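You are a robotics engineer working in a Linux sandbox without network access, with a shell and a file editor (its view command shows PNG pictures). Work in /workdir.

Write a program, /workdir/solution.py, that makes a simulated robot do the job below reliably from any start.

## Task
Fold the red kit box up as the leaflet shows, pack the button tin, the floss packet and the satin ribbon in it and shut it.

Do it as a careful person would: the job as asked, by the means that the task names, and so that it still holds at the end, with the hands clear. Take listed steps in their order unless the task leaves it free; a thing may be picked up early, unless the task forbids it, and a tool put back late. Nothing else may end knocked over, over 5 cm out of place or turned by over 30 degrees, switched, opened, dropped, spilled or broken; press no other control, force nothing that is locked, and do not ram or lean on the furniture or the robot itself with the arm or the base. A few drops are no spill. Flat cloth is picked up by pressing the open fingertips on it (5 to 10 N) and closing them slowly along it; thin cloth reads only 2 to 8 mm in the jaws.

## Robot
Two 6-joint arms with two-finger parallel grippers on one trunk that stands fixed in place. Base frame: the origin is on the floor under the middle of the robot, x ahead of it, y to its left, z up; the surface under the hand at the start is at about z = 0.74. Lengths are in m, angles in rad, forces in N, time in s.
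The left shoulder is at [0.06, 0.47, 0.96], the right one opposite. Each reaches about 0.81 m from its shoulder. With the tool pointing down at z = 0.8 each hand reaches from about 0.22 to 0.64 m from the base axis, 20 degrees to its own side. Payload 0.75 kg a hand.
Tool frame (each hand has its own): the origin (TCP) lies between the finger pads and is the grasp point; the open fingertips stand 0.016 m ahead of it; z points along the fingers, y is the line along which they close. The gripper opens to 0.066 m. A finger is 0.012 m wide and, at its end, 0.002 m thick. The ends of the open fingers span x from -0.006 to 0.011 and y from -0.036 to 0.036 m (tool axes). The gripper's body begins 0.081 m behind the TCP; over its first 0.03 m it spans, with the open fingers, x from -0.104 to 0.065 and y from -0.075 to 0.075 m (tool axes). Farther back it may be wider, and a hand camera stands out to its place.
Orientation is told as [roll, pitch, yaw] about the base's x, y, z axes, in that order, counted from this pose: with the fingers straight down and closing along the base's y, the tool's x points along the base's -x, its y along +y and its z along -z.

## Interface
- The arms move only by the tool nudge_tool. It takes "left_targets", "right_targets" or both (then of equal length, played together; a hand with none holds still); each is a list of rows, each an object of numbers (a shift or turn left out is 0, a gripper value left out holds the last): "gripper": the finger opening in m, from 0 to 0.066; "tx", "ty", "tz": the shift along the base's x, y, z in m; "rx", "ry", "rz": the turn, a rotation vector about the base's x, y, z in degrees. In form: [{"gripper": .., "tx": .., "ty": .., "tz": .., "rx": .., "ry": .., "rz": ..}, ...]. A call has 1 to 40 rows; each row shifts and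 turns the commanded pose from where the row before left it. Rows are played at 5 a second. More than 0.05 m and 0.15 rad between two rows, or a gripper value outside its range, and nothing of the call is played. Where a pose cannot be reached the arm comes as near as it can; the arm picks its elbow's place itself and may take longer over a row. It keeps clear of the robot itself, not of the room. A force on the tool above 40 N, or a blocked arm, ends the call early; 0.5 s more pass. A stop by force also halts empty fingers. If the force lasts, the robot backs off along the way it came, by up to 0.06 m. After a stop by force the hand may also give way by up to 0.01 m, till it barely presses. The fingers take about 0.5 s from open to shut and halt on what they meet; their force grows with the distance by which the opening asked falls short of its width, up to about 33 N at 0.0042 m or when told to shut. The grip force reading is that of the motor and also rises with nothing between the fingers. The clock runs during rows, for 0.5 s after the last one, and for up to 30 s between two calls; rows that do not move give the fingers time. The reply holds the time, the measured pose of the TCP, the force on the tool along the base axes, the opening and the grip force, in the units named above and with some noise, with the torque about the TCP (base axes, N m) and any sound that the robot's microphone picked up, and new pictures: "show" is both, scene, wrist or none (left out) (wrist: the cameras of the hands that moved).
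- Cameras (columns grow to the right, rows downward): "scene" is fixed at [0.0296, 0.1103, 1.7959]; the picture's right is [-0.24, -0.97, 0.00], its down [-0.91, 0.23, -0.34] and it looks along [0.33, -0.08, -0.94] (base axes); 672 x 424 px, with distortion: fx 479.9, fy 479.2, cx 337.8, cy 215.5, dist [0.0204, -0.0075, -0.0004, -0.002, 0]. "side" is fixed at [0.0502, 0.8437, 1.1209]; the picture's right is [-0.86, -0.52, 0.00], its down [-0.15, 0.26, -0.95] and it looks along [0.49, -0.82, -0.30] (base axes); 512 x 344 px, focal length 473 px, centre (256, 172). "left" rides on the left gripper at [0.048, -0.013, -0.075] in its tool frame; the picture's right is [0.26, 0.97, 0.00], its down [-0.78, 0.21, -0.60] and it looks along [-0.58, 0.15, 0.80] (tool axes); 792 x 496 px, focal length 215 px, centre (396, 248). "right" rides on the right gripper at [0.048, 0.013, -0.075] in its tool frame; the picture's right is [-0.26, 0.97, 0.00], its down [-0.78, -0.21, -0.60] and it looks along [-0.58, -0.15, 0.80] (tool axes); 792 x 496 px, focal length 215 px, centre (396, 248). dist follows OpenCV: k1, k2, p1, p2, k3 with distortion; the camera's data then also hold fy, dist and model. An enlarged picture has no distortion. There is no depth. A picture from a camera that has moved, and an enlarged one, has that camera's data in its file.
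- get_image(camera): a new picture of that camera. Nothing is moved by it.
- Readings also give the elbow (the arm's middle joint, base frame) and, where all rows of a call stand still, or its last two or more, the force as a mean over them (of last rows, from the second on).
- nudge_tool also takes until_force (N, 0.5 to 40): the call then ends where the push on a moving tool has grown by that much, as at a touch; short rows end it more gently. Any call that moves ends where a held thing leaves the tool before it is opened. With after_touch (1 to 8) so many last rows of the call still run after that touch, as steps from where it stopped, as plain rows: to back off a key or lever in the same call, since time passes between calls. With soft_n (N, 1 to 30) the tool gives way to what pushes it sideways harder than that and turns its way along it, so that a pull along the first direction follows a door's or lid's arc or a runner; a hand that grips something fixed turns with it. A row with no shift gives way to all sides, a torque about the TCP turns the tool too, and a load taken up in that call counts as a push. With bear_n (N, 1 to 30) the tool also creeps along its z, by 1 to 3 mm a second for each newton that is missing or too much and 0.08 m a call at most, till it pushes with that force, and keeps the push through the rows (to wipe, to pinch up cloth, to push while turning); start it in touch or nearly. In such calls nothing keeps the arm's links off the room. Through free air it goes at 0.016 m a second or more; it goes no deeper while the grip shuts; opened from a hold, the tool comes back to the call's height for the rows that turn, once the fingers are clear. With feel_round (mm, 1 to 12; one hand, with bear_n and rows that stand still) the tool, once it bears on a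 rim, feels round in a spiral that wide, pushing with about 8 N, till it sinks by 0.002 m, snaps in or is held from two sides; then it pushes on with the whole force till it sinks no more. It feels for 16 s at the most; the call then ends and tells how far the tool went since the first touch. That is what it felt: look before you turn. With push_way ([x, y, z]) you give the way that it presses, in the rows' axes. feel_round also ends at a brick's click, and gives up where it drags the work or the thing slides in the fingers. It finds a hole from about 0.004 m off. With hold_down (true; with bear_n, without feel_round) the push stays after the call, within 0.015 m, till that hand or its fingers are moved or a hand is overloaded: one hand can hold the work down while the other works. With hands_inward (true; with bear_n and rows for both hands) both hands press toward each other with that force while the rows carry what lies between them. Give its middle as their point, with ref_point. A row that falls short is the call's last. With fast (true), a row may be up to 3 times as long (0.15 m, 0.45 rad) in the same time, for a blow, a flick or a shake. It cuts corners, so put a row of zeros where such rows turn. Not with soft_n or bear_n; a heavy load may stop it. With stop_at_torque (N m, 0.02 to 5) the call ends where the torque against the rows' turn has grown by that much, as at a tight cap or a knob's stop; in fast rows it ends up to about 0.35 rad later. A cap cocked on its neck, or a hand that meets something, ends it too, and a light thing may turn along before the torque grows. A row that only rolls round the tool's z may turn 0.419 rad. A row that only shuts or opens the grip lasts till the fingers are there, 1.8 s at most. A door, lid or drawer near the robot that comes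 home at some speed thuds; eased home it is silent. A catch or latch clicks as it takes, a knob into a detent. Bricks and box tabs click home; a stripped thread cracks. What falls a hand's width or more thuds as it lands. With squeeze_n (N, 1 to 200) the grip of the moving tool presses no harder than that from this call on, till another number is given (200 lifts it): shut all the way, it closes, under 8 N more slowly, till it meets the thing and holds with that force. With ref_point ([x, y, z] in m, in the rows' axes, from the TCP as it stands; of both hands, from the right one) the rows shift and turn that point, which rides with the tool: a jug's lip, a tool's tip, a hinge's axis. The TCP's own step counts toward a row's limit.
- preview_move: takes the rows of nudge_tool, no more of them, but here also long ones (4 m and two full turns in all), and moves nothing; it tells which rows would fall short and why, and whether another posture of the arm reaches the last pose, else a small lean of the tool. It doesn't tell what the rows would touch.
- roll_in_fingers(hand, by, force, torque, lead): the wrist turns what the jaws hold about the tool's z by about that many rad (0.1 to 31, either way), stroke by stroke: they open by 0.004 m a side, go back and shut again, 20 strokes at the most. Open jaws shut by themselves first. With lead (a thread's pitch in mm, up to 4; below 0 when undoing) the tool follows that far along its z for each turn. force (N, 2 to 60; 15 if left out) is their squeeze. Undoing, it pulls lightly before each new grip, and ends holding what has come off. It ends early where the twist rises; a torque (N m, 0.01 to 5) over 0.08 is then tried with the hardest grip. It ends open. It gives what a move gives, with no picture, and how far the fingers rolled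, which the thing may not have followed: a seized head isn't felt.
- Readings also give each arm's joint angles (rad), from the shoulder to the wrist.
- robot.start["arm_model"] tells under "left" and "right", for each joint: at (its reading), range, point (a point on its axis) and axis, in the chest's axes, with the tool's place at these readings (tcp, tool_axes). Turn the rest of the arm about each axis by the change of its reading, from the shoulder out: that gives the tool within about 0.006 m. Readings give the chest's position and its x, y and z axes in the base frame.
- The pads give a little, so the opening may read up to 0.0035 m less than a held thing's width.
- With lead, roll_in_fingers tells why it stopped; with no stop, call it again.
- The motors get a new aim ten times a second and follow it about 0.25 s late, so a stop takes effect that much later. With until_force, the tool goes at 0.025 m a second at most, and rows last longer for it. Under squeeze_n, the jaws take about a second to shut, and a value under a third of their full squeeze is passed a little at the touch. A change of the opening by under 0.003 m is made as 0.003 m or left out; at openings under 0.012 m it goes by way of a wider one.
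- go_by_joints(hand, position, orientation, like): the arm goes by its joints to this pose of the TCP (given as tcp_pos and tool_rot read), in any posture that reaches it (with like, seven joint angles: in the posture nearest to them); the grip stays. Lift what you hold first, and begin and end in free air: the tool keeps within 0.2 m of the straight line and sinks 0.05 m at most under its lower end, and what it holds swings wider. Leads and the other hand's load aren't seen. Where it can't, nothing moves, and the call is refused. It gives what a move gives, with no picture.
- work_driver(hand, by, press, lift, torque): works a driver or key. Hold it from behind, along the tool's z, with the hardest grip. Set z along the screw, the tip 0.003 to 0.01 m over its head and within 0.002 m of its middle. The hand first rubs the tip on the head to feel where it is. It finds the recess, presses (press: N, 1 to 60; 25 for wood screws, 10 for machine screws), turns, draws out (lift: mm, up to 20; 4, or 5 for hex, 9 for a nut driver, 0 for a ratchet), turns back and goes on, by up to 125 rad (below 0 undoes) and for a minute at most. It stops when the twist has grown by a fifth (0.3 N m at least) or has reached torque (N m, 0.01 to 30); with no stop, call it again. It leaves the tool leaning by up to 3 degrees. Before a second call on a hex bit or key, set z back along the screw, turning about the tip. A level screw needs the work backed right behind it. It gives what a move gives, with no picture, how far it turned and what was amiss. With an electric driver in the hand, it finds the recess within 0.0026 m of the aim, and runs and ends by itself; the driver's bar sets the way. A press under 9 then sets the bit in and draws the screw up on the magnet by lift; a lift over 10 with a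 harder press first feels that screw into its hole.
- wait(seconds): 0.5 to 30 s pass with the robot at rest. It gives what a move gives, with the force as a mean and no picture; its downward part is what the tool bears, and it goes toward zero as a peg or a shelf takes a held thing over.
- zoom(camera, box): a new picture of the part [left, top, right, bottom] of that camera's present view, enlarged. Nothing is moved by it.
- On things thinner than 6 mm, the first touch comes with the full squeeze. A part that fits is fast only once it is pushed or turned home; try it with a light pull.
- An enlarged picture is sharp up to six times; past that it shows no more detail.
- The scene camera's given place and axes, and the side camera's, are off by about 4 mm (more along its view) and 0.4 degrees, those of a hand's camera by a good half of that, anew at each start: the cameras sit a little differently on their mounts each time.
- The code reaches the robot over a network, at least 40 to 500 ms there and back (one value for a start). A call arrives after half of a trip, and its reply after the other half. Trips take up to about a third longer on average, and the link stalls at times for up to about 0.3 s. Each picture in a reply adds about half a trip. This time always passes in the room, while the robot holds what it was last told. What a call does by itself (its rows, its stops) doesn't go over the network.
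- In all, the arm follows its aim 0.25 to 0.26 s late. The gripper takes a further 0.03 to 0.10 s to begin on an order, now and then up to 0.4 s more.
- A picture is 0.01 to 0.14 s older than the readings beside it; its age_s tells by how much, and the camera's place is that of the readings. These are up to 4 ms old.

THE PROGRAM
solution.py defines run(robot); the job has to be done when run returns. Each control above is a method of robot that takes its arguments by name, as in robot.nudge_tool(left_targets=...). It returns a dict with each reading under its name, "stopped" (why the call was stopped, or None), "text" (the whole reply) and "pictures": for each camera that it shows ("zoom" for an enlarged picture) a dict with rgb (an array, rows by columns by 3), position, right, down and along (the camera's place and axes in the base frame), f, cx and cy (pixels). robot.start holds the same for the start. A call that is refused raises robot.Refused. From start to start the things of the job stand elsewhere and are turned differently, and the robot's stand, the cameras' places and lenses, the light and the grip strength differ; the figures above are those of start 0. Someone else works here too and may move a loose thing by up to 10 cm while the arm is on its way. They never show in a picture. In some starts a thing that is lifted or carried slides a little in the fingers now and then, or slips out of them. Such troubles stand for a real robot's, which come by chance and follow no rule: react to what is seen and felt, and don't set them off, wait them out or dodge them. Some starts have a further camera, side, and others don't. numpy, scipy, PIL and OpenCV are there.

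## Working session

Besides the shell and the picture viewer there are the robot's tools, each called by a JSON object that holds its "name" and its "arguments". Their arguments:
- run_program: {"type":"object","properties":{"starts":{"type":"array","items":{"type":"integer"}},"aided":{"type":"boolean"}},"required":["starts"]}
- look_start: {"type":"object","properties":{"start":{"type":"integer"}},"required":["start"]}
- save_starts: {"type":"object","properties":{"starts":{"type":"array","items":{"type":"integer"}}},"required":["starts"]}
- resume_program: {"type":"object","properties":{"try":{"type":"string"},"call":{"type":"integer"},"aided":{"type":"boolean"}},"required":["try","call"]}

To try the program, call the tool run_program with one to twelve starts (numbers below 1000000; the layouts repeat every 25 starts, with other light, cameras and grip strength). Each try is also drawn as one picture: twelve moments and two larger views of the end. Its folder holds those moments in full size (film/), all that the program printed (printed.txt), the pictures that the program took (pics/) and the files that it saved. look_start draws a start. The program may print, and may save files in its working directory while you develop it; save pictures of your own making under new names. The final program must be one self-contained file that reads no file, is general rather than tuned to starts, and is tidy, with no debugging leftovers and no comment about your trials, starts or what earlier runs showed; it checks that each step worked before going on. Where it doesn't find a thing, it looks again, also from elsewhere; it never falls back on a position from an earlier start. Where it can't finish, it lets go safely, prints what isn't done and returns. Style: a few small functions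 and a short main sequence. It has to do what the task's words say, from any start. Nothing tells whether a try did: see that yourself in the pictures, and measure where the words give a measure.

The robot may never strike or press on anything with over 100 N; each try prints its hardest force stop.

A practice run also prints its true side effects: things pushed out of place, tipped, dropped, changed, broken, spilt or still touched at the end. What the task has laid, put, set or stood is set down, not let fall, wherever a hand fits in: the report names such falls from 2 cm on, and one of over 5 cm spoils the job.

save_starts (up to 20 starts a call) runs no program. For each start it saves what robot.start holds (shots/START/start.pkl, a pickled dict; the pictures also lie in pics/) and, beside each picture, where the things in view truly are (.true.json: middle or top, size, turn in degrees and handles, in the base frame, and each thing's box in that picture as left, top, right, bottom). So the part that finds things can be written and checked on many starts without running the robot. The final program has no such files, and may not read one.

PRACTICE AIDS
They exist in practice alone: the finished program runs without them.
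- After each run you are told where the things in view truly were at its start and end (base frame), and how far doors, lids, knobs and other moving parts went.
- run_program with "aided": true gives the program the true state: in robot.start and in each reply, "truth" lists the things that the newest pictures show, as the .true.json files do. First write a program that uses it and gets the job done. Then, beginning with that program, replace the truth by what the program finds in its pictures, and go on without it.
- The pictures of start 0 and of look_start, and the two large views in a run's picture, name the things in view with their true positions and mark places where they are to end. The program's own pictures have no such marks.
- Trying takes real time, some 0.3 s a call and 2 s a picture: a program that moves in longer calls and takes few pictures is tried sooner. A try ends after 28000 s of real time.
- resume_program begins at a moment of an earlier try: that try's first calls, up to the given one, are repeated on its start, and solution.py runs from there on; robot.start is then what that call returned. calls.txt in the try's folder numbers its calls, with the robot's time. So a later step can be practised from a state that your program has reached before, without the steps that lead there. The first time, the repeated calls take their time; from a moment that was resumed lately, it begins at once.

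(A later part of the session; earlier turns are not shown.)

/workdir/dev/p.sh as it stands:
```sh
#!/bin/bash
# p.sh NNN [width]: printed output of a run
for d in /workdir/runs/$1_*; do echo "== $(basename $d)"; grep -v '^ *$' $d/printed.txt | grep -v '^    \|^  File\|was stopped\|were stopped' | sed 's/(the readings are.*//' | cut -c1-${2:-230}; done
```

{"name": "run_program", "arguments": {"starts": [200,203,207,201,205,208,182,195], "aided": true}}

```text
start 200: the program ran to its end; ended at 559 s after 201 calls; force stops 0; side effects: none; picture: runs/098_start200/film.png
truly, at the start (base frame, m): red kit box middle [0.405, 0.036, 0.741], turned 175.0 degrees; button tin middle [0.358, 0.318, 0.749], turned 24.0 degrees; red kit box inside top [0.405, 0.035, 0.742], turned 175.0 degrees; floss packet middle [0.544, 0.387, 0.749], turned -134.0 degrees; satin ribbon middle [0.414, -0.467, 0.749], turned -1.0 degrees; red kit box right back ear middle [0.289, -0.064, 0.741], turned to 0.0 degrees (shut 90.0, open 0.0); red kit box back wall middle [0.396, -0.074, 0.741], turned to -0.0 degrees (shut 90.0, open 0.0); red kit box right front ear middle [0.309, 0.156, 0.741], turned to -0.0 degrees (shut 90.0, open 0.0); red kit box right lid wing middle [0.288, -0.176, 0.741], turned to 0.0 degrees (shut 90.0, open 0.0); red kit box lid middle [0.386, -0.181, 0.741], turned to 0.0 degrees (shut 90.0, open 0.0); red kit box wall top middle [0.417, 0.174, 0.741], turned to -0.0 degrees (shut 90.0, open 0.0); red kit box front wall middle [0.415, 0.146, 0.741], turned to -0.0 degrees (shut 90.0, open 0.0); red kit box inner wall middle [0.42, 0.202, 0.741], turned to -0.0 degrees (shut 90.0, open 0.0); red kit box right side middle [0.299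, 0.045, 0.741], turned to -0.0 degrees (shut 90.0, open 0.0); red kit box left lid wing middle [0.484, -0.193, 0.741], turned to 0.0 degrees (shut 90.0, open 0.0); red kit box left back ear middle [0.502, -0.083, 0.741], turned to 0.0 degrees (shut 90.0, open 0.0)
truly, at the end (base frame, m): red kit box middle [0.398, -0.03, 0.741], turned 177.0 degrees; button tin middle [0.358, 0.318, 0.749], turned 24.0 degrees; red kit box inside top [0.398, -0.031, 0.742], turned 177.0 degrees; floss packet middle [0.544, 0.387, 0.749], turned -134.0 degrees; satin ribbon middle [0.414, -0.467, 0.749], turned -1.0 degrees; red kit box right back ear middle [0.305, -0.135, 0.767], turned to -11.9 degrees (shut 90.0, open 0.0); red kit box wall top middle [0.403, 0.052, 0.793], turned to 92.5 degrees (shut 90.0, open 0.0); red kit box back wall middle [0.392, -0.141, 0.741], turned to -0.0 degrees (shut 90.0, open 0.0); red kit box front wall middle [0.403, 0.055, 0.767], turned to 89.5 degrees (shut 90.0, open 0.0); red kit box inner wall middle [0.402, 0.049, 0.767], turned to 86.7 degrees (shut 90.0, open 0.0); red kit box right front ear middle [0.351, 0.055, 0.767], turned to 89.6 degrees (shut 90.0, open 0.0); red kit box left front ear middle [0.454, 0.049, 0.767], turned to 89.6 degrees (shut 90.0, open 0.0); red kit box right lid wing middle [0.288, -0.246, 0.741], turned to 0.1 degrees (shut 90.0, open 0.0); red kit box lid middle [0.386, -0.248, 0.741], turned to 0.0 degrees (shut 90.0, open 0.0); red kit box right side middle [0.317, -0.026, 0.767], turned to 89.5 degrees (shut 90.0, open 0.0); red kit box left back ear middle [0.474, -0.144, 0.767], turned to -0.7 degrees (shut 90.0, open 0.0)
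truly, parts that move: red kit box right back ear turns from 90 (shut) to 0 (open) degrees: 0 at the start, -27 to 0 on the way, -11.9 at the end; red kit box back wall turns from 90 (shut) to 0 (open) degrees: -0 at the start, -1.9 to -0 on the way, -0 at the end; red kit box right front ear turns from 90 (shut) to 0 (open) degrees: -0 at the start, -27.1 to 133.2 on the way, 89.6 at the end; red kit box right lid wing turns from 90 (shut) to 0 (open) degrees: 0 at the start, 0 to 0.1 on the way, 0.1 at the end; red kit box lid turns from 90 (shut) to 0 (open) degrees: 0 at the start, 0 to 0.2 on the way, 0 at the end; red kit box wall top turns from 90 (shut) to 0 (open) degrees: -0 at the start, -0.1 to 93.6 on the way, 92.5 at the end; red kit box front wall turns from 90 (shut) to 0 (open) degrees: -0 at the start, -0 to 90.5 on the way, 89.5 at the end; red kit box inner wall turns from 90 (shut) to 0 (open) degrees: -0 at the start, -0.1 to 127.1 on the way, 86.7 at the end

start 203: the program ran to its end; ended at 614 s after 243 calls; force stops 0; side effects: none; picture: runs/098_start203/film.png
truly, at the start (base frame, m): red kit box middle [0.502, 0.2, 0.741], turned 161.0 degrees; button tin middle [0.6, 0.381, 0.751], turned 104.0 degrees; red kit box inside top [0.501, 0.199, 0.742], turned 161.0 degrees; floss packet middle [0.718, 0.427, 0.749], turned -29.0 degrees; satin ribbon middle [0.455, -0.302, 0.749], turned -123.0 degrees; red kit box right lid wing middle [0.337, 0.022, 0.741], turned to 0.0 degrees (shut 90.0, open 0.0); red kit box lid middle [0.431, -0.006, 0.741], turned to 0.0 degrees (shut 90.0, open 0.0); red kit box lid flap middle [0.398, -0.103, 0.741], turned to 0.0 degrees (shut 90.0, open 0.0); red kit box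 right back ear middle [0.365, 0.13, 0.741], turned to 0.0 degrees (shut 90.0, open 0.0); red kit box back wall middle [0.466, 0.095, 0.741], turned to -0.0 degrees (shut 90.0, open 0.0); red kit box left lid wing middle [0.523, -0.041, 0.741], turned to 0.0 degrees (shut 90.0, open 0.0); red kit box right front ear middle [0.437, 0.34, 0.741], turned to -0.0 degrees (shut 90.0, open 0.0); red kit box left back ear middle [0.567, 0.061, 0.741], turned to 0.0 degrees (shut 90.0, open 0.0); red kit box right side middle [0.4, 0.235, 0.741], turned to -0.0 degrees (shut 90.0, open 0.0); red kit box front wall middle [0.537, 0.305, 0.741], turned to -0.0 degrees (shut 90.0, open 0.0); red kit box wall top middle [0.547, 0.332, 0.741], turned to -0.0 degrees (shut 90.0, open 0.0)
truly, at the end (base frame, m): red kit box middle [0.394, -0.022, 0.741], turned 179.0 degrees; button tin middle [0.419, 0.411, 0.749], turned 1.0 degrees; red kit box inside top [0.394, -0.023, 0.742], turned 179.0 degrees; floss packet middle [0.718, 0.427, 0.749], turned -29.0 degrees; satin ribbon middle [0.443, -0.429, 0.749], turned -123.0 degrees; red kit box right back ear middle [0.305, -0.13, 0.767], turned to -13.2 degrees (shut 90.0, open 0.0); red kit box wall top middle [0.395, 0.06, 0.793], turned to 96.0 degrees (shut 90.0, open 0.0); red kit box front wall middle [0.395, 0.063, 0.767], turned to 89.5 degrees (shut 90.0, open 0.0); red kit box back wall middle [0.392, -0.133, 0.741], turned to -0.2 degrees (shut 90.0, open 0.0); red kit box inner wall middle [0.395, 0.058, 0.767], turned to 83.2 degrees (shut 90.0, open 0.0); red kit box right front ear middle [0.344, 0.061, 0.767], turned to 89.6 degrees (shut 90.0, open 0.0); red kit box left front ear middle [0.447, 0.059, 0.767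], turned to 89.6 degrees (shut 90.0, open 0.0); red kit box right lid wing middle [0.292, -0.242, 0.741], turned to 0.1 degrees (shut 90.0, open 0.0); red kit box lid middle [0.39, -0.24, 0.741], turned to 0.1 degrees (shut 90.0, open 0.0); red kit box right side middle [0.313, -0.021, 0.767], turned to 90.1 degrees (shut 90.0, open 0.0); red kit box left back ear middle [0.474, -0.133, 0.767], turned to -1.0 degrees (shut 90.0, open 0.0)
truly, parts that move: red kit box right lid wing turns from 90 (shut) to 0 (open) degrees: 0 at the start, 0 to 0.1 on the way, 0.1 at the end; red kit box lid turns from 90 (shut) to 0 (open) degrees: 0 at the start, -0.1 to 0.2 on the way, 0.1 at the end; red kit box lid flap turns from 90 (shut) to 0 (open) degrees: 0 at the start, 0 to 0.1 on the way, 0.1 at the end; red kit box right back ear turns from 90 (shut) to 0 (open) degrees: 0 at the start, -29 to 0 on the way, -13.2 at the end; red kit box back wall turns from 90 (shut) to 0 (open) degrees: -0 at the start, -0.5 to 0.1 on the way, -0.2 at the end; red kit box left lid wing turns from 90 (shut) to 0 (open) degrees: 0 at the start, 0 to 0.4 on the way, 0.4 at the end; red kit box right front ear turns from 90 (shut) to 0 (open) degrees: -0 at the start, -29.1 to 133.6 on the way, 89.6 at the end; red kit box left back ear turns from 90 (shut) to 0 (open) degrees: 0 at the start, -6.8 to 0 on the way, -1 at the end

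start 207: the program ran to its end; ended at 616 s after 206 calls; force stops 0; side effects: none; picture: runs/098_start207/film.png
truly, at the start (base frame, m): red kit box middle [0.459, 0.08, 0.741], turned -176.0 degrees; button tin middle [0.623, 0.315, 0.749], turned -178.0 degrees; red kit box inside top [0.459, 0.078, 0.742], turned -176.0 degrees; floss packet middle [0.488, 0.352, 0.749], turned -9.0 degrees; satin ribbon middle [0.565, -0.452, 0.749], turned 145.0 degrees; red kit box right lid wing middle [0.378, -0.149, 0.741], turned to 0.0 degrees (shut 90.0, open 0.0); red kit box right back ear middle [0.361, -0.038, 0.741], turned to 0.0 degrees (shut 90.0, open 0.0); red kit box inner wall middle [0.446, 0.246, 0.741], turned to -0.0 degrees (shut 90.0, open 0.0); red kit box wall top middle [0.448, 0.218, 0.741], turned to -0.0 degrees (shut 90.0, open 0.0); red kit box front wall middle [0.45, 0.19, 0.741], turned to -0.0 degrees (shut 90.0, open 0.0); red kit box right front ear middle [0.343, 0.183, 0.741], turned to -0.0 degrees (shut 90.0, open 0.0); red kit box lid middle [0.475, -0.137, 0.741], turned to 0.0 degrees (shut 90.0, open 0.0); red kit box back wall middle [0.467, -0.031, 0.741], turned to -0.0 degrees (shut 90.0, open 0.0); red kit box right side middle [0.352, 0.071, 0.741], turned to -0.0 degrees (shut 90.0, open 0.0); red kit box left front ear middle [0.556, 0.199, 0.741], turned to -0.0 degrees (shut 90.0, open 0.0); red kit box lid flap middle [0.483, -0.24, 0.741], turned to 0.0 degrees (shut 90.0, open 0.0)
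truly, at the end (base frame, m): red kit box middle [0.401, -0.022, 0.741], turned 178.0 degrees; button tin middle [0.623, 0.315, 0.749], turned -178.0 degrees; red kit box inside top [0.401, -0.023, 0.742], turned 178.0 degrees; floss packet middle [0.488, 0.352, 0.749], turned -9.0 degrees; satin ribbon middle [0.565, -0.452, 0.749], turned 145.0 degrees; red kit box right back ear middle [0.311, -0.129, 0.767], turned to -12.6 degrees (shut 90.0, open 0.0); red kit box wall top middle [0.403, 0.06, 0.793], turned to 92.4 degrees (shut 90.0, open 0.0); red kit box back wall middle [0.398, -0.133, 0.741], turned to -0.0 degrees (shut 90.0, open 0.0); red kit box front wall middle [0.403, 0.063, 0.767], turned to 89.5 degrees (shut 90.0, open 0.0); red kit box inner wall middle [0.403, 0.057, 0.767], turned to 86.8 degrees (shut 90.0, open 0.0); red kit box right front ear middle [0.351, 0.062, 0.767], turned to 89.6 degrees (shut 90.0, open 0.0); red kit box left front ear middle [0.455, 0.059, 0.767], turned to 89.6 degrees (shut 90.0, open 0.0); red kit box right lid wing middle [0.297, -0.241, 0.741], turned to 0.1 degrees (shut 90.0, open 0.0); red kit box lid middle [0.395, -0.24, 0.741], turned to 0.0 degrees (shut 90.0, open 0.0); red kit box right side middle [0.319, -0.02, 0.767], turned to 89.5 degrees (shut 90.0, open 0.0); red kit box left back ear middle [0.479, -0.134, 0.767], turned to -0.8 degrees (shut 90.0, open 0.0)
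truly, parts that move: red kit box right lid wing turns from 90 (shut) to 0 (open) degrees: 0 at the start, 0 to 0.1 on the way, 0.1 at the end; red kit box right back ear turns from 90 (shut) to 0 (open) degrees: 0 at the start, -27.7 to 0 on the way, -12.6 at the end; red kit box inner wall turns from 90 (shut) to 0 (open) degrees: -0 at the start, -0.1 to 128.7 on the way, 86.8 at the end; red kit box wall top turns from 90 (shut) to 0 (open) degrees: -0 at the start, -0.1 to 93.7 on the way, 92.4 at the end; red kit box front wall turns from 90 (shut) to 0 (open) degrees: -0 at the start, -0 to 90.5 on the way, 89.5 at the end; red kit box right front ear turns from 90 (shut) to 0 (open) degrees: -0 at the start, -27.7 to 133.7 on the way, 89.6 at the end; red kit box lid turns from 90 (shut) to 0 (open) degrees: 0 at the start, -0.1 to 0.2 on the way, 0 at the end; red kit box back wall turns from 90 (shut) to 0 (open) degrees: -0 at the start, -1.1 to -0 on the way, -0 at the end

start 201: the program ran to its end; ended at 636 s after 237 calls; force stops 0; side effects: none; picture: runs/098_start201/film.png
truly, at the start (base frame, m): red kit box middle [0.461, 0.03, 0.741], turned -174.0 degrees; button tin middle [0.603, 0.357, 0.749], turned 53.0 degrees; red kit box inside top [0.461, 0.029, 0.742], turned -174.0 degrees; floss packet middle [0.401, 0.294, 0.749], turned -65.0 degrees; satin ribbon middle [0.402, -0.429, 0.749], turned -56.0 degrees; red kit box inner wall middle [0.444, 0.196, 0.741], turned to -0.0 degrees (shut 90.0, open 0.0); red kit box right front ear middle [0.343, 0.13, 0.741], turned to -0.0 degrees (shut 90.0, open 0.0); red kit box right back ear middle [0.367, -0.09, 0.741], turned to 0.0 degrees (shut 90.0,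 open 0.0); red kit box wall top middle [0.447, 0.169, 0.741], turned to -0.0 degrees (shut 90.0, open 0.0); red kit box front wall middle [0.45, 0.14, 0.741], turned to -0.0 degrees (shut 90.0, open 0.0); red kit box right side middle [0.355, 0.019, 0.741], turned to -0.0 degrees (shut 90.0, open 0.0); red kit box right lid wing middle [0.387, -0.2, 0.741], turned to 0.0 degrees (shut 90.0, open 0.0); red kit box back wall middle [0.473, -0.08, 0.741], turned to -0.0 degrees (shut 90.0, open 0.0); red kit box left front ear middle [0.556, 0.152, 0.741], turned to -0.0 degrees (shut 90.0, open 0.0); red kit box lid middle [0.484, -0.186, 0.741], turned to 0.0 degrees (shut 90.0, open 0.0); red kit box left side middle [0.568, 0.041, 0.741], turned to -0.0 degrees (shut 90.0, open 0.0)
truly, at the end (base frame, m): red kit box middle [0.403, -0.029, 0.741], turned 177.0 degrees; button tin middle [0.603, 0.357, 0.749], turned 53.0 degrees; red kit box inside top [0.403, -0.03, 0.742], turned 177.0 degrees; floss packet middle [0.455, 0.395, 0.749], turned 2.0 degrees; satin ribbon middle [0.402, -0.429, 0.749], turned -56.0 degrees; red kit box right back ear middle [0.312, -0.135, 0.767], turned to -8.5 degrees (shut 90.0, open 0.0); red kit box wall top middle [0.406, 0.053, 0.793], turned to 90.5 degrees (shut 90.0, open 0.0); red kit box back wall middle [0.398, -0.14, 0.741], turned to -0.0 degrees (shut 90.0, open 0.0); red kit box front wall middle [0.407, 0.056, 0.767], turned to 89.5 degrees (shut 90.0, open 0.0); red kit box inner wall middle [0.406, 0.051, 0.767], turned to 88.7 degrees (shut 90.0, open 0.0); red kit box right front ear middle [0.354, 0.056, 0.767], turned to 89.6 degrees (shut 90.0, open 0.0); red kit box left front ear middle [0.458, 0.051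, 0.767], turned to 89.6 degrees (shut 90.0, open 0.0); red kit box right lid wing middle [0.295, -0.246, 0.741], turned to 0.1 degrees (shut 90.0, open 0.0); red kit box lid middle [0.393, -0.247, 0.741], turned to 0.0 degrees (shut 90.0, open 0.0); red kit box right side middle [0.321, -0.025, 0.767], turned to 89.4 degrees (shut 90.0, open 0.0); red kit box left back ear middle [0.479, -0.143, 0.767], turned to -0.8 degrees (shut 90.0, open 0.0)
truly, parts that move: red kit box inner wall turns from 90 (shut) to 0 (open) degrees: -0 at the start, -0.1 to 126.2 on the way, 88.7 at the end; red kit box right front ear turns from 90 (shut) to 0 (open) degrees: -0 at the start, -21.4 to 132.8 on the way, 89.6 at the end; red kit box right back ear turns from 90 (shut) to 0 (open) degrees: 0 at the start, -21.3 to 0 on the way, -8.5 at the end; red kit box wall top turns from 90 (shut) to 0 (open) degrees: -0 at the start, -0.1 to 91.9 on the way, 90.5 at the end; red kit box front wall turns from 90 (shut) to 0 (open) degrees: -0 at the start, -0 to 90.5 on the way, 89.5 at the end; red kit box right side turns from 90 (shut) to 0 (open) degrees: -0 at the start, -0 to 146.7 on the way, 89.4 at the end; red kit box right lid wing turns from 90 (shut) to 0 (open) degrees: 0 at the start, 0 to 0.1 on the way, 0.1 at the end; red kit box back wall turns from 90 (shut) to 0 (open) degrees: -0 at the start, -0.8 to -0 on the way, -0 at the end

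start 205: the program ran to its end; ended at 719 s after 261 calls; force stops 0; side effects: none; picture: runs/098_start205/film.png
truly, at the start (base frame, m): red kit box middle [0.452, 0.09, 0.741], turned 4.0 degrees; button tin middle [0.322, 0.495, 0.749], turned 65.0 degrees; red kit box inside top [0.452, 0.091, 0.742], turned 4.0 degrees; floss packet middle [0.47, 0.531, 0.749], turned 169.0 degrees; satin ribbon middle [0.466, -0.221, 0.749], turned 75.0 degrees; red kit box left lid wing middle [0.338, 0.304, 0.741], turned to 0.0 degrees (shut 90.0, open 0.0); red kit box lid middle [0.436, 0.307, 0.741], turned to 0.0 degrees (shut 90.0, open 0.0); red kit box lid flap middle [0.429, 0.41, 0.741], turned to 0.0 degrees (shut 90.0, open 0.0); red kit box left back ear middle [0.338, 0.192, 0.741], turned to 0.0 degrees (shut 90.0, open 0.0); red kit box left front ear middle [0.354, -0.029, 0.741], turned to -0.0 degrees (shut 90.0, open 0.0); red kit box back wall middle [0.444, 0.2, 0.741], turned to -0.0 degrees (shut 90.0, open 0.0); red kit box left side middle [0.346, 0.082, 0.741], turned to -0.0 degrees (shut 90.0, open 0.0); red kit box right lid wing middle [0.534, 0.318, 0.741], turned to 0.0 degrees (shut 90.0, open 0.0); red kit box front wall middle [0.461, -0.02, 0.741], turned to -0.0 degrees (shut 90.0, open 0.0); red kit box wall top middle [0.463, -0.049, 0.741], turned to -0.0 degrees (shut 90.0, open 0.0); red kit box inner wall middle [0.465, -0.077, 0.741], turned to -0.0 degrees (shut 90.0, open 0.0)
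truly, at the end (base frame, m): red kit box middle [0.399, 0.018, 0.741], turned 2.0 degrees; button tin middle [0.322, 0.495, 0.749], turned 65.0 degrees; red kit box inside top [0.399, 0.019, 0.742], turned 2.0 degrees; floss packet middle [0.47, 0.531, 0.749], turned 169.0 degrees; satin ribbon middle [0.448, -0.398, 0.749], turned 75.0 degrees; red kit box left back ear middle [0.308, 0.124, 0.767], turned to -12.7 degrees (shut 90.0, open 0.0); red kit box wall top middle [0.402, -0.064, 0.793], turned to 96.9 degrees (shut 90.0, open 0.0); red kit box front wall middle [0.402, -0.067, 0.767], turned to 89.6 degrees (shut 90.0, open 0.0); red kit box inner wall middle [0.402, -0.062, 0.767], turned to 83.5 degrees (shut 90.0, open 0.0); red kit box back wall middle [0.395, 0.129, 0.741], turned to -0.1 degrees (shut 90.0, open 0.0); red kit box left front ear middle [0.35, -0.066, 0.767], turned to 89.6 degrees (shut 90.0, open 0.0); red kit box right front ear middle [0.454, -0.062, 0.767], turned to 89.6 degrees (shut 90.0, open 0.0); red kit box left lid wing middle [0.293, 0.236, 0.741], turned to 0.1 degrees (shut 90.0, open 0.0); red kit box lid middle [0.391, 0.236, 0.741], turned to 0.1 degrees (shut 90.0, open 0.0); red kit box left side middle [0.318, 0.015, 0.767], turned to 90.0 degrees (shut 90.0, open 0.0); red kit box right back ear middle [0.476, 0.131, 0.767], turned to -0.6 degrees (shut 90.0, open 0.0)
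truly, parts that move: red kit box left lid wing turns from 90 (shut) to 0 (open) degrees: 0 at the start, 0 to 0.1 on the way, 0.1 at the end; red kit box lid turns from 90 (shut) to 0 (open) degrees: 0 at the start, -0.2 to 0.2 on the way, 0.1 at the end; red kit box lid flap turns from 90 (shut) to 0 (open) degrees: 0 at the start, 0 to 0.3 on the way, 0.3 at the end; red kit box left back ear turns from 90 (shut) to 0 (open) degrees: 0 at the start, -27.7 to 0.1 on the way, -12.7 at the end; red kit box left front ear turns from 90 (shut) to 0 (open) degrees: -0 at the start, -27.7 to 132.3 on the way, 89.6 at the end; red kit box back wall turns from 90 (shut) to 0 (open) degrees: -0 at the start, -1.9 to -0 on the way, -0.1 at the end; red kit box left side turns from 90 (shut) to 0 (open) degrees: -0 at the start, -0 to 149.9 on the way, 90 at the end; red kit box right lid wing turns from 90 (shut) to 0 (open) degrees: 0 at the start, 0 to 0.1 on the way, 0.1 at the end

start 208: the program ran to its end; ended at 685 s after 229 calls; force stops 0; side effects: none; picture: runs/098_start208/film.png
truly, at the start (base frame, m): red kit box middle [0.357, 0.119, 0.741], turned -40.0 degrees; button tin middle [0.32, 0.353, 0.749], turned 16.0 degrees; red kit box inside top [0.358, 0.12, 0.742], turned -40.0 degrees; floss packet middle [0.385, 0.513, 0.749], turned -75.0 degrees; satin ribbon middle [0.573, -0.221, 0.749], turned 169.0 degrees; red kit box front wall middle [0.286, 0.034, 0.741], turned to -0.0 degrees (shut 90.0, open 0.0); red kit box wall top middle [0.268, 0.013, 0.741], turned to -0.0 degrees (shut 90.0, open 0.0); red kit box inner wall middle [0.25, -0.009, 0.741], turned to -0.0 degrees (shut 90.0, open 0.0); red kit box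 right front ear middle [0.367, -0.035, 0.741], turned to -0.0 degrees (shut 90.0, open 0.0); red kit box left front ear middle [0.204, 0.102, 0.741], turned to -0.0 degrees (shut 90.0, open 0.0); red kit box right side middle [0.439, 0.05, 0.741], turned to -0.0 degrees (shut 90.0, open 0.0); red kit box left side middle [0.275, 0.188, 0.741], turned to -0.0 degrees (shut 90.0, open 0.0); red kit box back wall middle [0.428, 0.204, 0.741], turned to -0.0 degrees (shut 90.0, open 0.0); red kit box right back ear middle [0.51, 0.134, 0.741], turned to 0.0 degrees (shut 90.0, open 0.0); red kit box left back ear middle [0.346, 0.272, 0.741], turned to 0.0 degrees (shut 90.0, open 0.0); red kit box left lid wing middle [0.425, 0.352, 0.741], turned to 0.0 degrees (shut 90.0, open 0.0)
truly, at the end (base frame, m): red kit box middle [0.397, 0.02, 0.741], turned -1.0 degrees; button tin middle [0.48, 0.46, 0.749], turned 0.0 degrees; red kit box inside top [0.397, 0.021, 0.742], turned -1.0 degrees; floss packet middle [0.385, 0.513, 0.749], turned -75.0 degrees; satin ribbon middle [0.573, -0.221, 0.749], turned 169.0 degrees; red kit box left back ear middle [0.31, 0.13, 0.767], turned to -12.6 degrees (shut 90.0, open 0.0); red kit box wall top middle [0.396, -0.063, 0.793], turned to 89.1 degrees (shut 90.0, open 0.0); red kit box front wall middle [0.396, -0.065, 0.767], turned to 89.5 degrees (shut 90.0, open 0.0); red kit box inner wall middle [0.396, -0.06, 0.767], turned to 90.1 degrees (shut 90.0, open 0.0); red kit box back wall middle [0.398, 0.13, 0.741], turned to -0.2 degrees (shut 90.0, open 0.0); red kit box right front ear middle [0.448, -0.063, 0.767], turned to 89.6 degrees (shut 90.0, open 0.0); red kit box left front ear middle [0.344, -0.062, 0.767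], turned to 89.6 degrees (shut 90.0, open 0.0); red kit box left lid wing middle [0.301, 0.242, 0.741], turned to 0.1 degrees (shut 90.0, open 0.0); red kit box lid middle [0.399, 0.237, 0.741], turned to 0.2 degrees (shut 90.0, open 0.0); red kit box left side middle [0.315, 0.021, 0.767], turned to 89.3 degrees (shut 90.0, open 0.0); red kit box right back ear middle [0.479, 0.129, 0.767], turned to -0.6 degrees (shut 90.0, open 0.0)
truly, parts that move: red kit box front wall turns from 90 (shut) to 0 (open) degrees: -0 at the start, -0 to 90.5 on the way, 89.5 at the end; red kit box wall top turns from 90 (shut) to 0 (open) degrees: -0 at the start, -0.1 to 90.4 on the way, 89.1 at the end; red kit box inner wall turns from 90 (shut) to 0 (open) degrees: -0 at the start, -0.1 to 127.3 on the way, 90.1 at the end; red kit box right front ear turns from 90 (shut) to 0 (open) degrees: -0 at the start, -7.1 to 131.3 on the way, 89.6 at the end; red kit box left front ear turns from 90 (shut) to 0 (open) degrees: -0 at the start, -27.7 to 132.1 on the way, 89.6 at the end; red kit box right side turns from 90 (shut) to 0 (open) degrees: -0 at the start, -0 to 141.1 on the way, 89.3 at the end; red kit box left side turns from 90 (shut) to 0 (open) degrees: -0 at the start, -0 to 149.7 on the way, 89.3 at the end; red kit box back wall turns from 90 (shut) to 0 (open) degrees: -0 at the start, -0.5 to -0 on the way, -0.2 at the end

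start 182: the program ran to its end; ended at 548 s after 201 calls; force stops 0; side effects: none; picture: runs/098_start182/film.png
truly, at the start (base frame, m): red kit box middle [0.459, 0.079, 0.741], turned -176.0 degrees; button tin middle [0.623, 0.314, 0.749], turned -178.0 degrees; red kit box inside top [0.459, 0.078, 0.742], turned -176.0 degrees; floss packet middle [0.489, 0.352, 0.749], turned -9.0 degrees; satin ribbon middle [0.565, -0.452, 0.749], turned 145.0 degrees; red kit box right front ear middle [0.344, 0.182, 0.741], turned to -0.0 degrees (shut 90.0, open 0.0); red kit box wall top middle [0.448, 0.218, 0.741], turned to -0.0 degrees (shut 90.0, open 0.0); red kit box inner wall middle [0.446, 0.246, 0.741], turned to -0.0 degrees (shut 90.0, open 0.0); red kit box front wall middle [0.45, 0.19, 0.741], turned to -0.0 degrees (shut 90.0, open 0.0); red kit box right back ear middle [0.361, -0.038, 0.741], turned to 0.0 degrees (shut 90.0, open 0.0); red kit box right side middle [0.352, 0.071, 0.741], turned to -0.0 degrees (shut 90.0, open 0.0); red kit box right lid wing middle [0.378, -0.149, 0.741], turned to 0.0 degrees (shut 90.0, open 0.0); red kit box back wall middle [0.467, -0.031, 0.741], turned to -0.0 degrees (shut 90.0, open 0.0); red kit box lid middle [0.475, -0.138, 0.741], turned to 0.0 degrees (shut 90.0, open 0.0); red kit box left front ear middle [0.556, 0.199, 0.741], turned to -0.0 degrees (shut 90.0, open 0.0); red kit box left side middle [0.565, 0.088, 0.741], turned to -0.0 degrees (shut 90.0, open 0.0)
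truly, at the end (base frame, m): red kit box middle [0.396, -0.023, 0.741], turned 179.0 degrees; button tin middle [0.623, 0.314, 0.749], turned -178.0 degrees; red kit box inside top [0.396, -0.024, 0.742], turned 179.0 degrees; floss packet middle [0.489, 0.352, 0.749], turned -9.0 degrees; satin ribbon middle [0.565, -0.452, 0.749], turned 145.0 degrees; red kit box right back ear middle [0.307, -0.131, 0.767], turned to -10.6 degrees (shut 90.0, open 0.0); red kit box wall top middle [0.398, 0.06, 0.793], turned to 90.9 degrees (shut 90.0, open 0.0); red kit box back wall middle [0.394, -0.134, 0.741], turned to -0.0 degrees (shut 90.0, open 0.0); red kit box front wall middle [0.398, 0.062, 0.767], turned to 89.5 degrees (shut 90.0, open 0.0); red kit box inner wall middle [0.398, 0.057, 0.767], turned to 88.3 degrees (shut 90.0, open 0.0); red kit box right front ear middle [0.346, 0.061, 0.767], turned to 89.6 degrees (shut 90.0, open 0.0); red kit box left front ear middle [0.45, 0.058, 0.767], turned to 89.6 degrees (shut 90.0, open 0.0); red kit box right lid wing middle [0.293, -0.242, 0.741], turned to 0.1 degrees (shut 90.0, open 0.0); red kit box lid middle [0.392, -0.241, 0.741], turned to 0.0 degrees (shut 90.0, open 0.0); red kit box right side middle [0.315, -0.021, 0.767], turned to 89.4 degrees (shut 90.0, open 0.0); red kit box left back ear middle [0.475, -0.134, 0.767], turned to -0.8 degrees (shut 90.0, open 0.0)
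truly, parts that move: red kit box right front ear turns from 90 (shut) to 0 (open) degrees: -0 at the start, -24.8 to 134.8 on the way, 89.6 at the end; red kit box wall top turns from 90 (shut) to 0 (open) degrees: -0 at the start, -0.1 to 92.2 on the way, 90.9 at the end; red kit box inner wall turns from 90 (shut) to 0 (open) degrees: -0 at the start, -0.2 to 127.3 on the way, 88.3 at the end; red kit box front wall turns from 90 (shut) to 0 (open) degrees: -0 at the start, -0 to 90.5 on the way, 89.5 at the end; red kit box right back ear turns from 90 (shut) to 0 (open) degrees: 0 at the start, -24.8 to 0 on the way, -10.6 at the end; red kit box right side turns from 90 (shut) to 0 (open) degrees: -0 at the start, -0 to 147.9 on the way, 89.4 at the end; red kit box right lid wing turns from 90 (shut) to 0 (open) degrees: 0 at the start, 0 to 0.1 on the way, 0.1 at the end; red kit box back wall turns from 90 (shut) to 0 (open) degrees: -0 at the start, -0.7 to -0 on the way, -0 at the end

start 195: the program ran to its end; ended at 593 s after 201 calls; force stops 0; side effects: none; picture: runs/098_start195/film.png
truly, at the start (base frame, m): red kit box middle [0.449, 0.012, 0.741], turned -10.0 degrees; button tin middle [0.516, 0.443, 0.749], turned 37.0 degrees; red kit box inside top [0.449, 0.014, 0.742], turned -10.0 degrees; floss packet middle [0.701, 0.288, 0.749], turned 72.0 degrees; satin ribbon middle [0.43, -0.344, 0.749], turned 40.0 degrees; red kit box left front ear middle [0.326, -0.08, 0.741], turned to -0.0 degrees (shut 90.0, open 0.0); red kit box wall top middle [0.426, -0.125, 0.741], turned to -0.0 degrees (shut 90.0, open 0.0); red kit box inner wall middle [0.422, -0.152, 0.741], turned to -0.0 degrees (shut 90.0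, open 0.0); red kit box front wall middle [0.431, -0.097, 0.741], turned to -0.0 degrees (shut 90.0, open 0.0); red kit box left lid wing middle [0.389, 0.247, 0.741], turned to 0.0 degrees (shut 90.0, open 0.0); red kit box left side middle [0.344, 0.03, 0.741], turned to -0.0 degrees (shut 90.0, open 0.0); red kit box left back ear middle [0.362, 0.139, 0.741], turned to 0.0 degrees (shut 90.0, open 0.0); red kit box lid middle [0.485, 0.227, 0.741], turned to 0.0 degrees (shut 90.0, open 0.0); red kit box right front ear middle [0.536, -0.115, 0.741], turned to -0.0 degrees (shut 90.0, open 0.0); red kit box back wall middle [0.468, 0.122, 0.741], turned to -0.0 degrees (shut 90.0, open 0.0); red kit box lid flap middle [0.503, 0.329, 0.741], turned to 0.0 degrees (shut 90.0, open 0.0)
truly, at the end (base frame, m): red kit box middle [0.393, 0.02, 0.741], turned 1.0 degrees; button tin middle [0.516, 0.443, 0.749], turned 37.0 degrees; red kit box inside top [0.393, 0.021, 0.742], turned 1.0 degrees; floss packet middle [0.701, 0.288, 0.749], turned 72.0 degrees; satin ribbon middle [0.43, -0.344, 0.749], turned 40.0 degrees; red kit box left back ear middle [0.305, 0.128, 0.767], turned to -10.6 degrees (shut 90.0, open 0.0); red kit box wall top middle [0.394, -0.062, 0.793], turned to 96.8 degrees (shut 90.0, open 0.0); red kit box back wall middle [0.391, 0.131, 0.741], turned to -0.2 degrees (shut 90.0, open 0.0); red kit box front wall middle [0.394, -0.065, 0.767], turned to 89.5 degrees (shut 90.0, open 0.0); red kit box inner wall middle [0.394, -0.06, 0.767], turned to 83.6 degrees (shut 90.0, open 0.0); red kit box left front ear middle [0.343, -0.063, 0.767], turned to 89.6 degrees (shut 90.0, open 0.0); red kit box right front ear middle [0.446, -0.061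, 0.767], turned to 89.6 degrees (shut 90.0, open 0.0); red kit box left lid wing middle [0.291, 0.24, 0.741], turned to 0.1 degrees (shut 90.0, open 0.0); red kit box lid middle [0.389, 0.238, 0.741], turned to 0.1 degrees (shut 90.0, open 0.0); red kit box left side middle [0.312, 0.019, 0.767], turned to 90.3 degrees (shut 90.0, open 0.0); red kit box right back ear middle [0.472, 0.132, 0.767], turned to -0.7 degrees (shut 90.0, open 0.0)
truly, parts that move: red kit box left front ear turns from 90 (shut) to 0 (open) degrees: -0 at the start, -24.9 to 133.2 on the way, 89.6 at the end; red kit box wall top turns from 90 (shut) to 0 (open) degrees: -0 at the start, -0 to 112.4 on the way, 96.8 at the end; red kit box inner wall turns from 90 (shut) to 0 (open) degrees: -0 at the start, -0.1 to 94.9 on the way, 83.6 at the end; red kit box front wall turns from 90 (shut) to 0 (open) degrees: -0 at the start, -0 to 90.5 on the way, 89.5 at the end; red kit box left lid wing turns from 90 (shut) to 0 (open) degrees: 0 at the start, 0 to 0.1 on the way, 0.1 at the end; red kit box left side turns from 90 (shut) to 0 (open) degrees: -0 at the start, -0 to 147.9 on the way, 90.3 at the end; red kit box left back ear turns from 90 (shut) to 0 (open) degrees: 0 at the start, -24.9 to 0 on the way, -10.6 at the end; red kit box lid turns from 90 (shut) to 0 (open) degrees: 0 at the start, -0.1 to 0.2 on the way, 0.1 at the end
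```

```bash
cd /workdir; cp dev/solution_091_clean.py solution.py; r=$(ls runs | tail -n 1 | cut -c1-3); echo $r; dev/p.sh $r 150 | awk '/^== [0-9]/{print;p=0} /Trouble|GAVE/{if(!p)print} p{print} /^== stand/{p=1}' | sed 's/  */ /g; s/\. / /g; s/\.\]/]/g'
```

```text
098
== 098_start182
 pinch True
 pinch 180 F [ 1 -0 15] H [ 1 -6 25] 22.1
 pinch 181 F [-7 7 4] H [ 0 -5 28] 24.5
 pinch 182 F [ 5 -4 3] H [-0 -5 29] 6.1
 pinch 183 F [-11 12 7] H [-0 -5 28] 5.1
 #192 !! click, click grip<seat_tabs<lock_front_wall
 #201 F front 88/90 
== lock #201 t=548
== 098_start195
 pinch True
 pinch 180 F [-9 12 8] H [-4 -7 28] 12.9
 pinch 181 F [-8 8 3] H [-4 -6 30] 24.1
 pinch 182 F [ 6 -6 3] H [-3 -8 29] 12.9
 pinch 183 F [-9 11 5] H [-3 -7 28] 5.3
 #189 !! click, click grip<seat_tabs<lock_front_wall
 #201 F front 88/90 
== lock #201 t=593
== 098_start200
 pinch True
 pinch 180 F [-4 6 11] H [-4 -8 28] 21.1
 pinch 181 F [-6 7 -0] H [-4 -7 29] 24.2
 pinch 182 F [ 3 -1 3] H [-4 -8 29] 6.2
 pinch 183 F [-9 11 5] H [-5 -6 29] 5.2
 #192 !! click, click grip<seat_tabs<lock_front_wall
 #201 F front 89/90 
== lock #201 t=559
== 098_start201
 pinch True
 pinch 216 F [-4 4 12] H [-3 -6 27] 21.9
 pinch 217 F [-4 4 6] H [-3 -5 30] 25.3
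 pinch 218 F [-5 7 3] H [-4 -7 30] 5.4
 pinch 219 F [-9 11 6] H [-4 -5 29] 4.9
 #228 !! click, click grip<seat_tabs<lock_front_wall
 #237 F front 88/90 
== lock #237 t=636
== 098_start203
 #225 !! click, click pinch_hem<pinch_hem<lock_front_wall
 pinch True
 pinch 222 F [-9 12 7] H [-3 -6 27] 13.3
 pinch 223 F [ 2 -3 1] H [-3 -5 26] 24.5
 pinch 224 F [ 9 -9 1] H [-3 -6 26] 14.9
 pinch 225 F [-10 12 6] H [-5 -6 27] 5.6
 #243 F front 89/90 
== lock #243 t=614
== 098_start205
Trouble: the box isn't where it should be
 pinch True
 pinch 240 F [-8 11 9] H [-3 -7 28] 13.2
 pinch 241 F [ 7 -8 -0] H [-3 -6 28] 24.3
 pinch 242 F [ 8 -7 3] H [-4 -8 29] 6.0
 pinch 243 F [-9 12 4] H [-4 -8 28] 5.3
 #249 !! click, click grip<seat_tabs<lock_front_wall
 #261 F front 89/90 
== lock #261 t=718
== 098_start207
 pinch True
 pinch 185 F [-8 9 12] H [-3 -6 29] 23.2
 pinch 186 F [ 2 -3 3] H [-3 -7 32] 23.7
 pinch 187 F [-2 3 3] H [-2 -7 30] 5.4
 pinch 188 F [-9 11 5] H [-2 -7 31] 5.1
 #197 !! click, click grip<seat_tabs<lock_front_wall
 #206 F front 89/90 
== lock #206 t=615
== 098_start208
 pinch True
 pinch 208 F [-9 10 14] H [-2 -8 25] 22.1
 pinch 209 F [-1 1 0] H [-2 -5 25] 24.7
 pinch 210 F [ 6 -6 3] H [-2 -6 27] 5.8
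 pinch 211 F [-9 12 5] H [-3 -6 26] 5.3
 #220 !! click, click grip<seat_tabs<lock_front_wall
 #229 F front 89/90 
== lock #229 t=685
```

```bash
cd /workdir; grep -v '^ *$' runs/098_start205/printed.txt | grep -B4 -A7 Trouble | cut -c1-120; cat src/[a-y]_*.py > solution.py; python3 -m py_compile solution.py; awk 'length>120' solution.py; wc -l solution.py; diff dev/solution_091_clean.py solution.py | grep -c '^[<>]'
```

```text
  #53 F (454,-6,0.3)   
  #58 F ns 1/0    
  #63 F ns 1/0    
  #68 F ns 25/0 (457,-7,3.8) ERR [-5.8 -2.6] -0.3 a=0.37 
Trouble: the box isn't where it should be
  #77 F (463,-4,4.0)   
  #85 F (444,2,-0.3)   
  #90 F ns 1/0    
  #95 F ns 1/0    
  #100 F ns 1/1    
  #105 F ns 26/27    
  #111 F ns 89/89    
1794 solution.py
36
```

```bash
cd /workdir; cp solution.py dev/solution_099_clean.py; cp -r src dev/src_099
```

```text
(no output)
```

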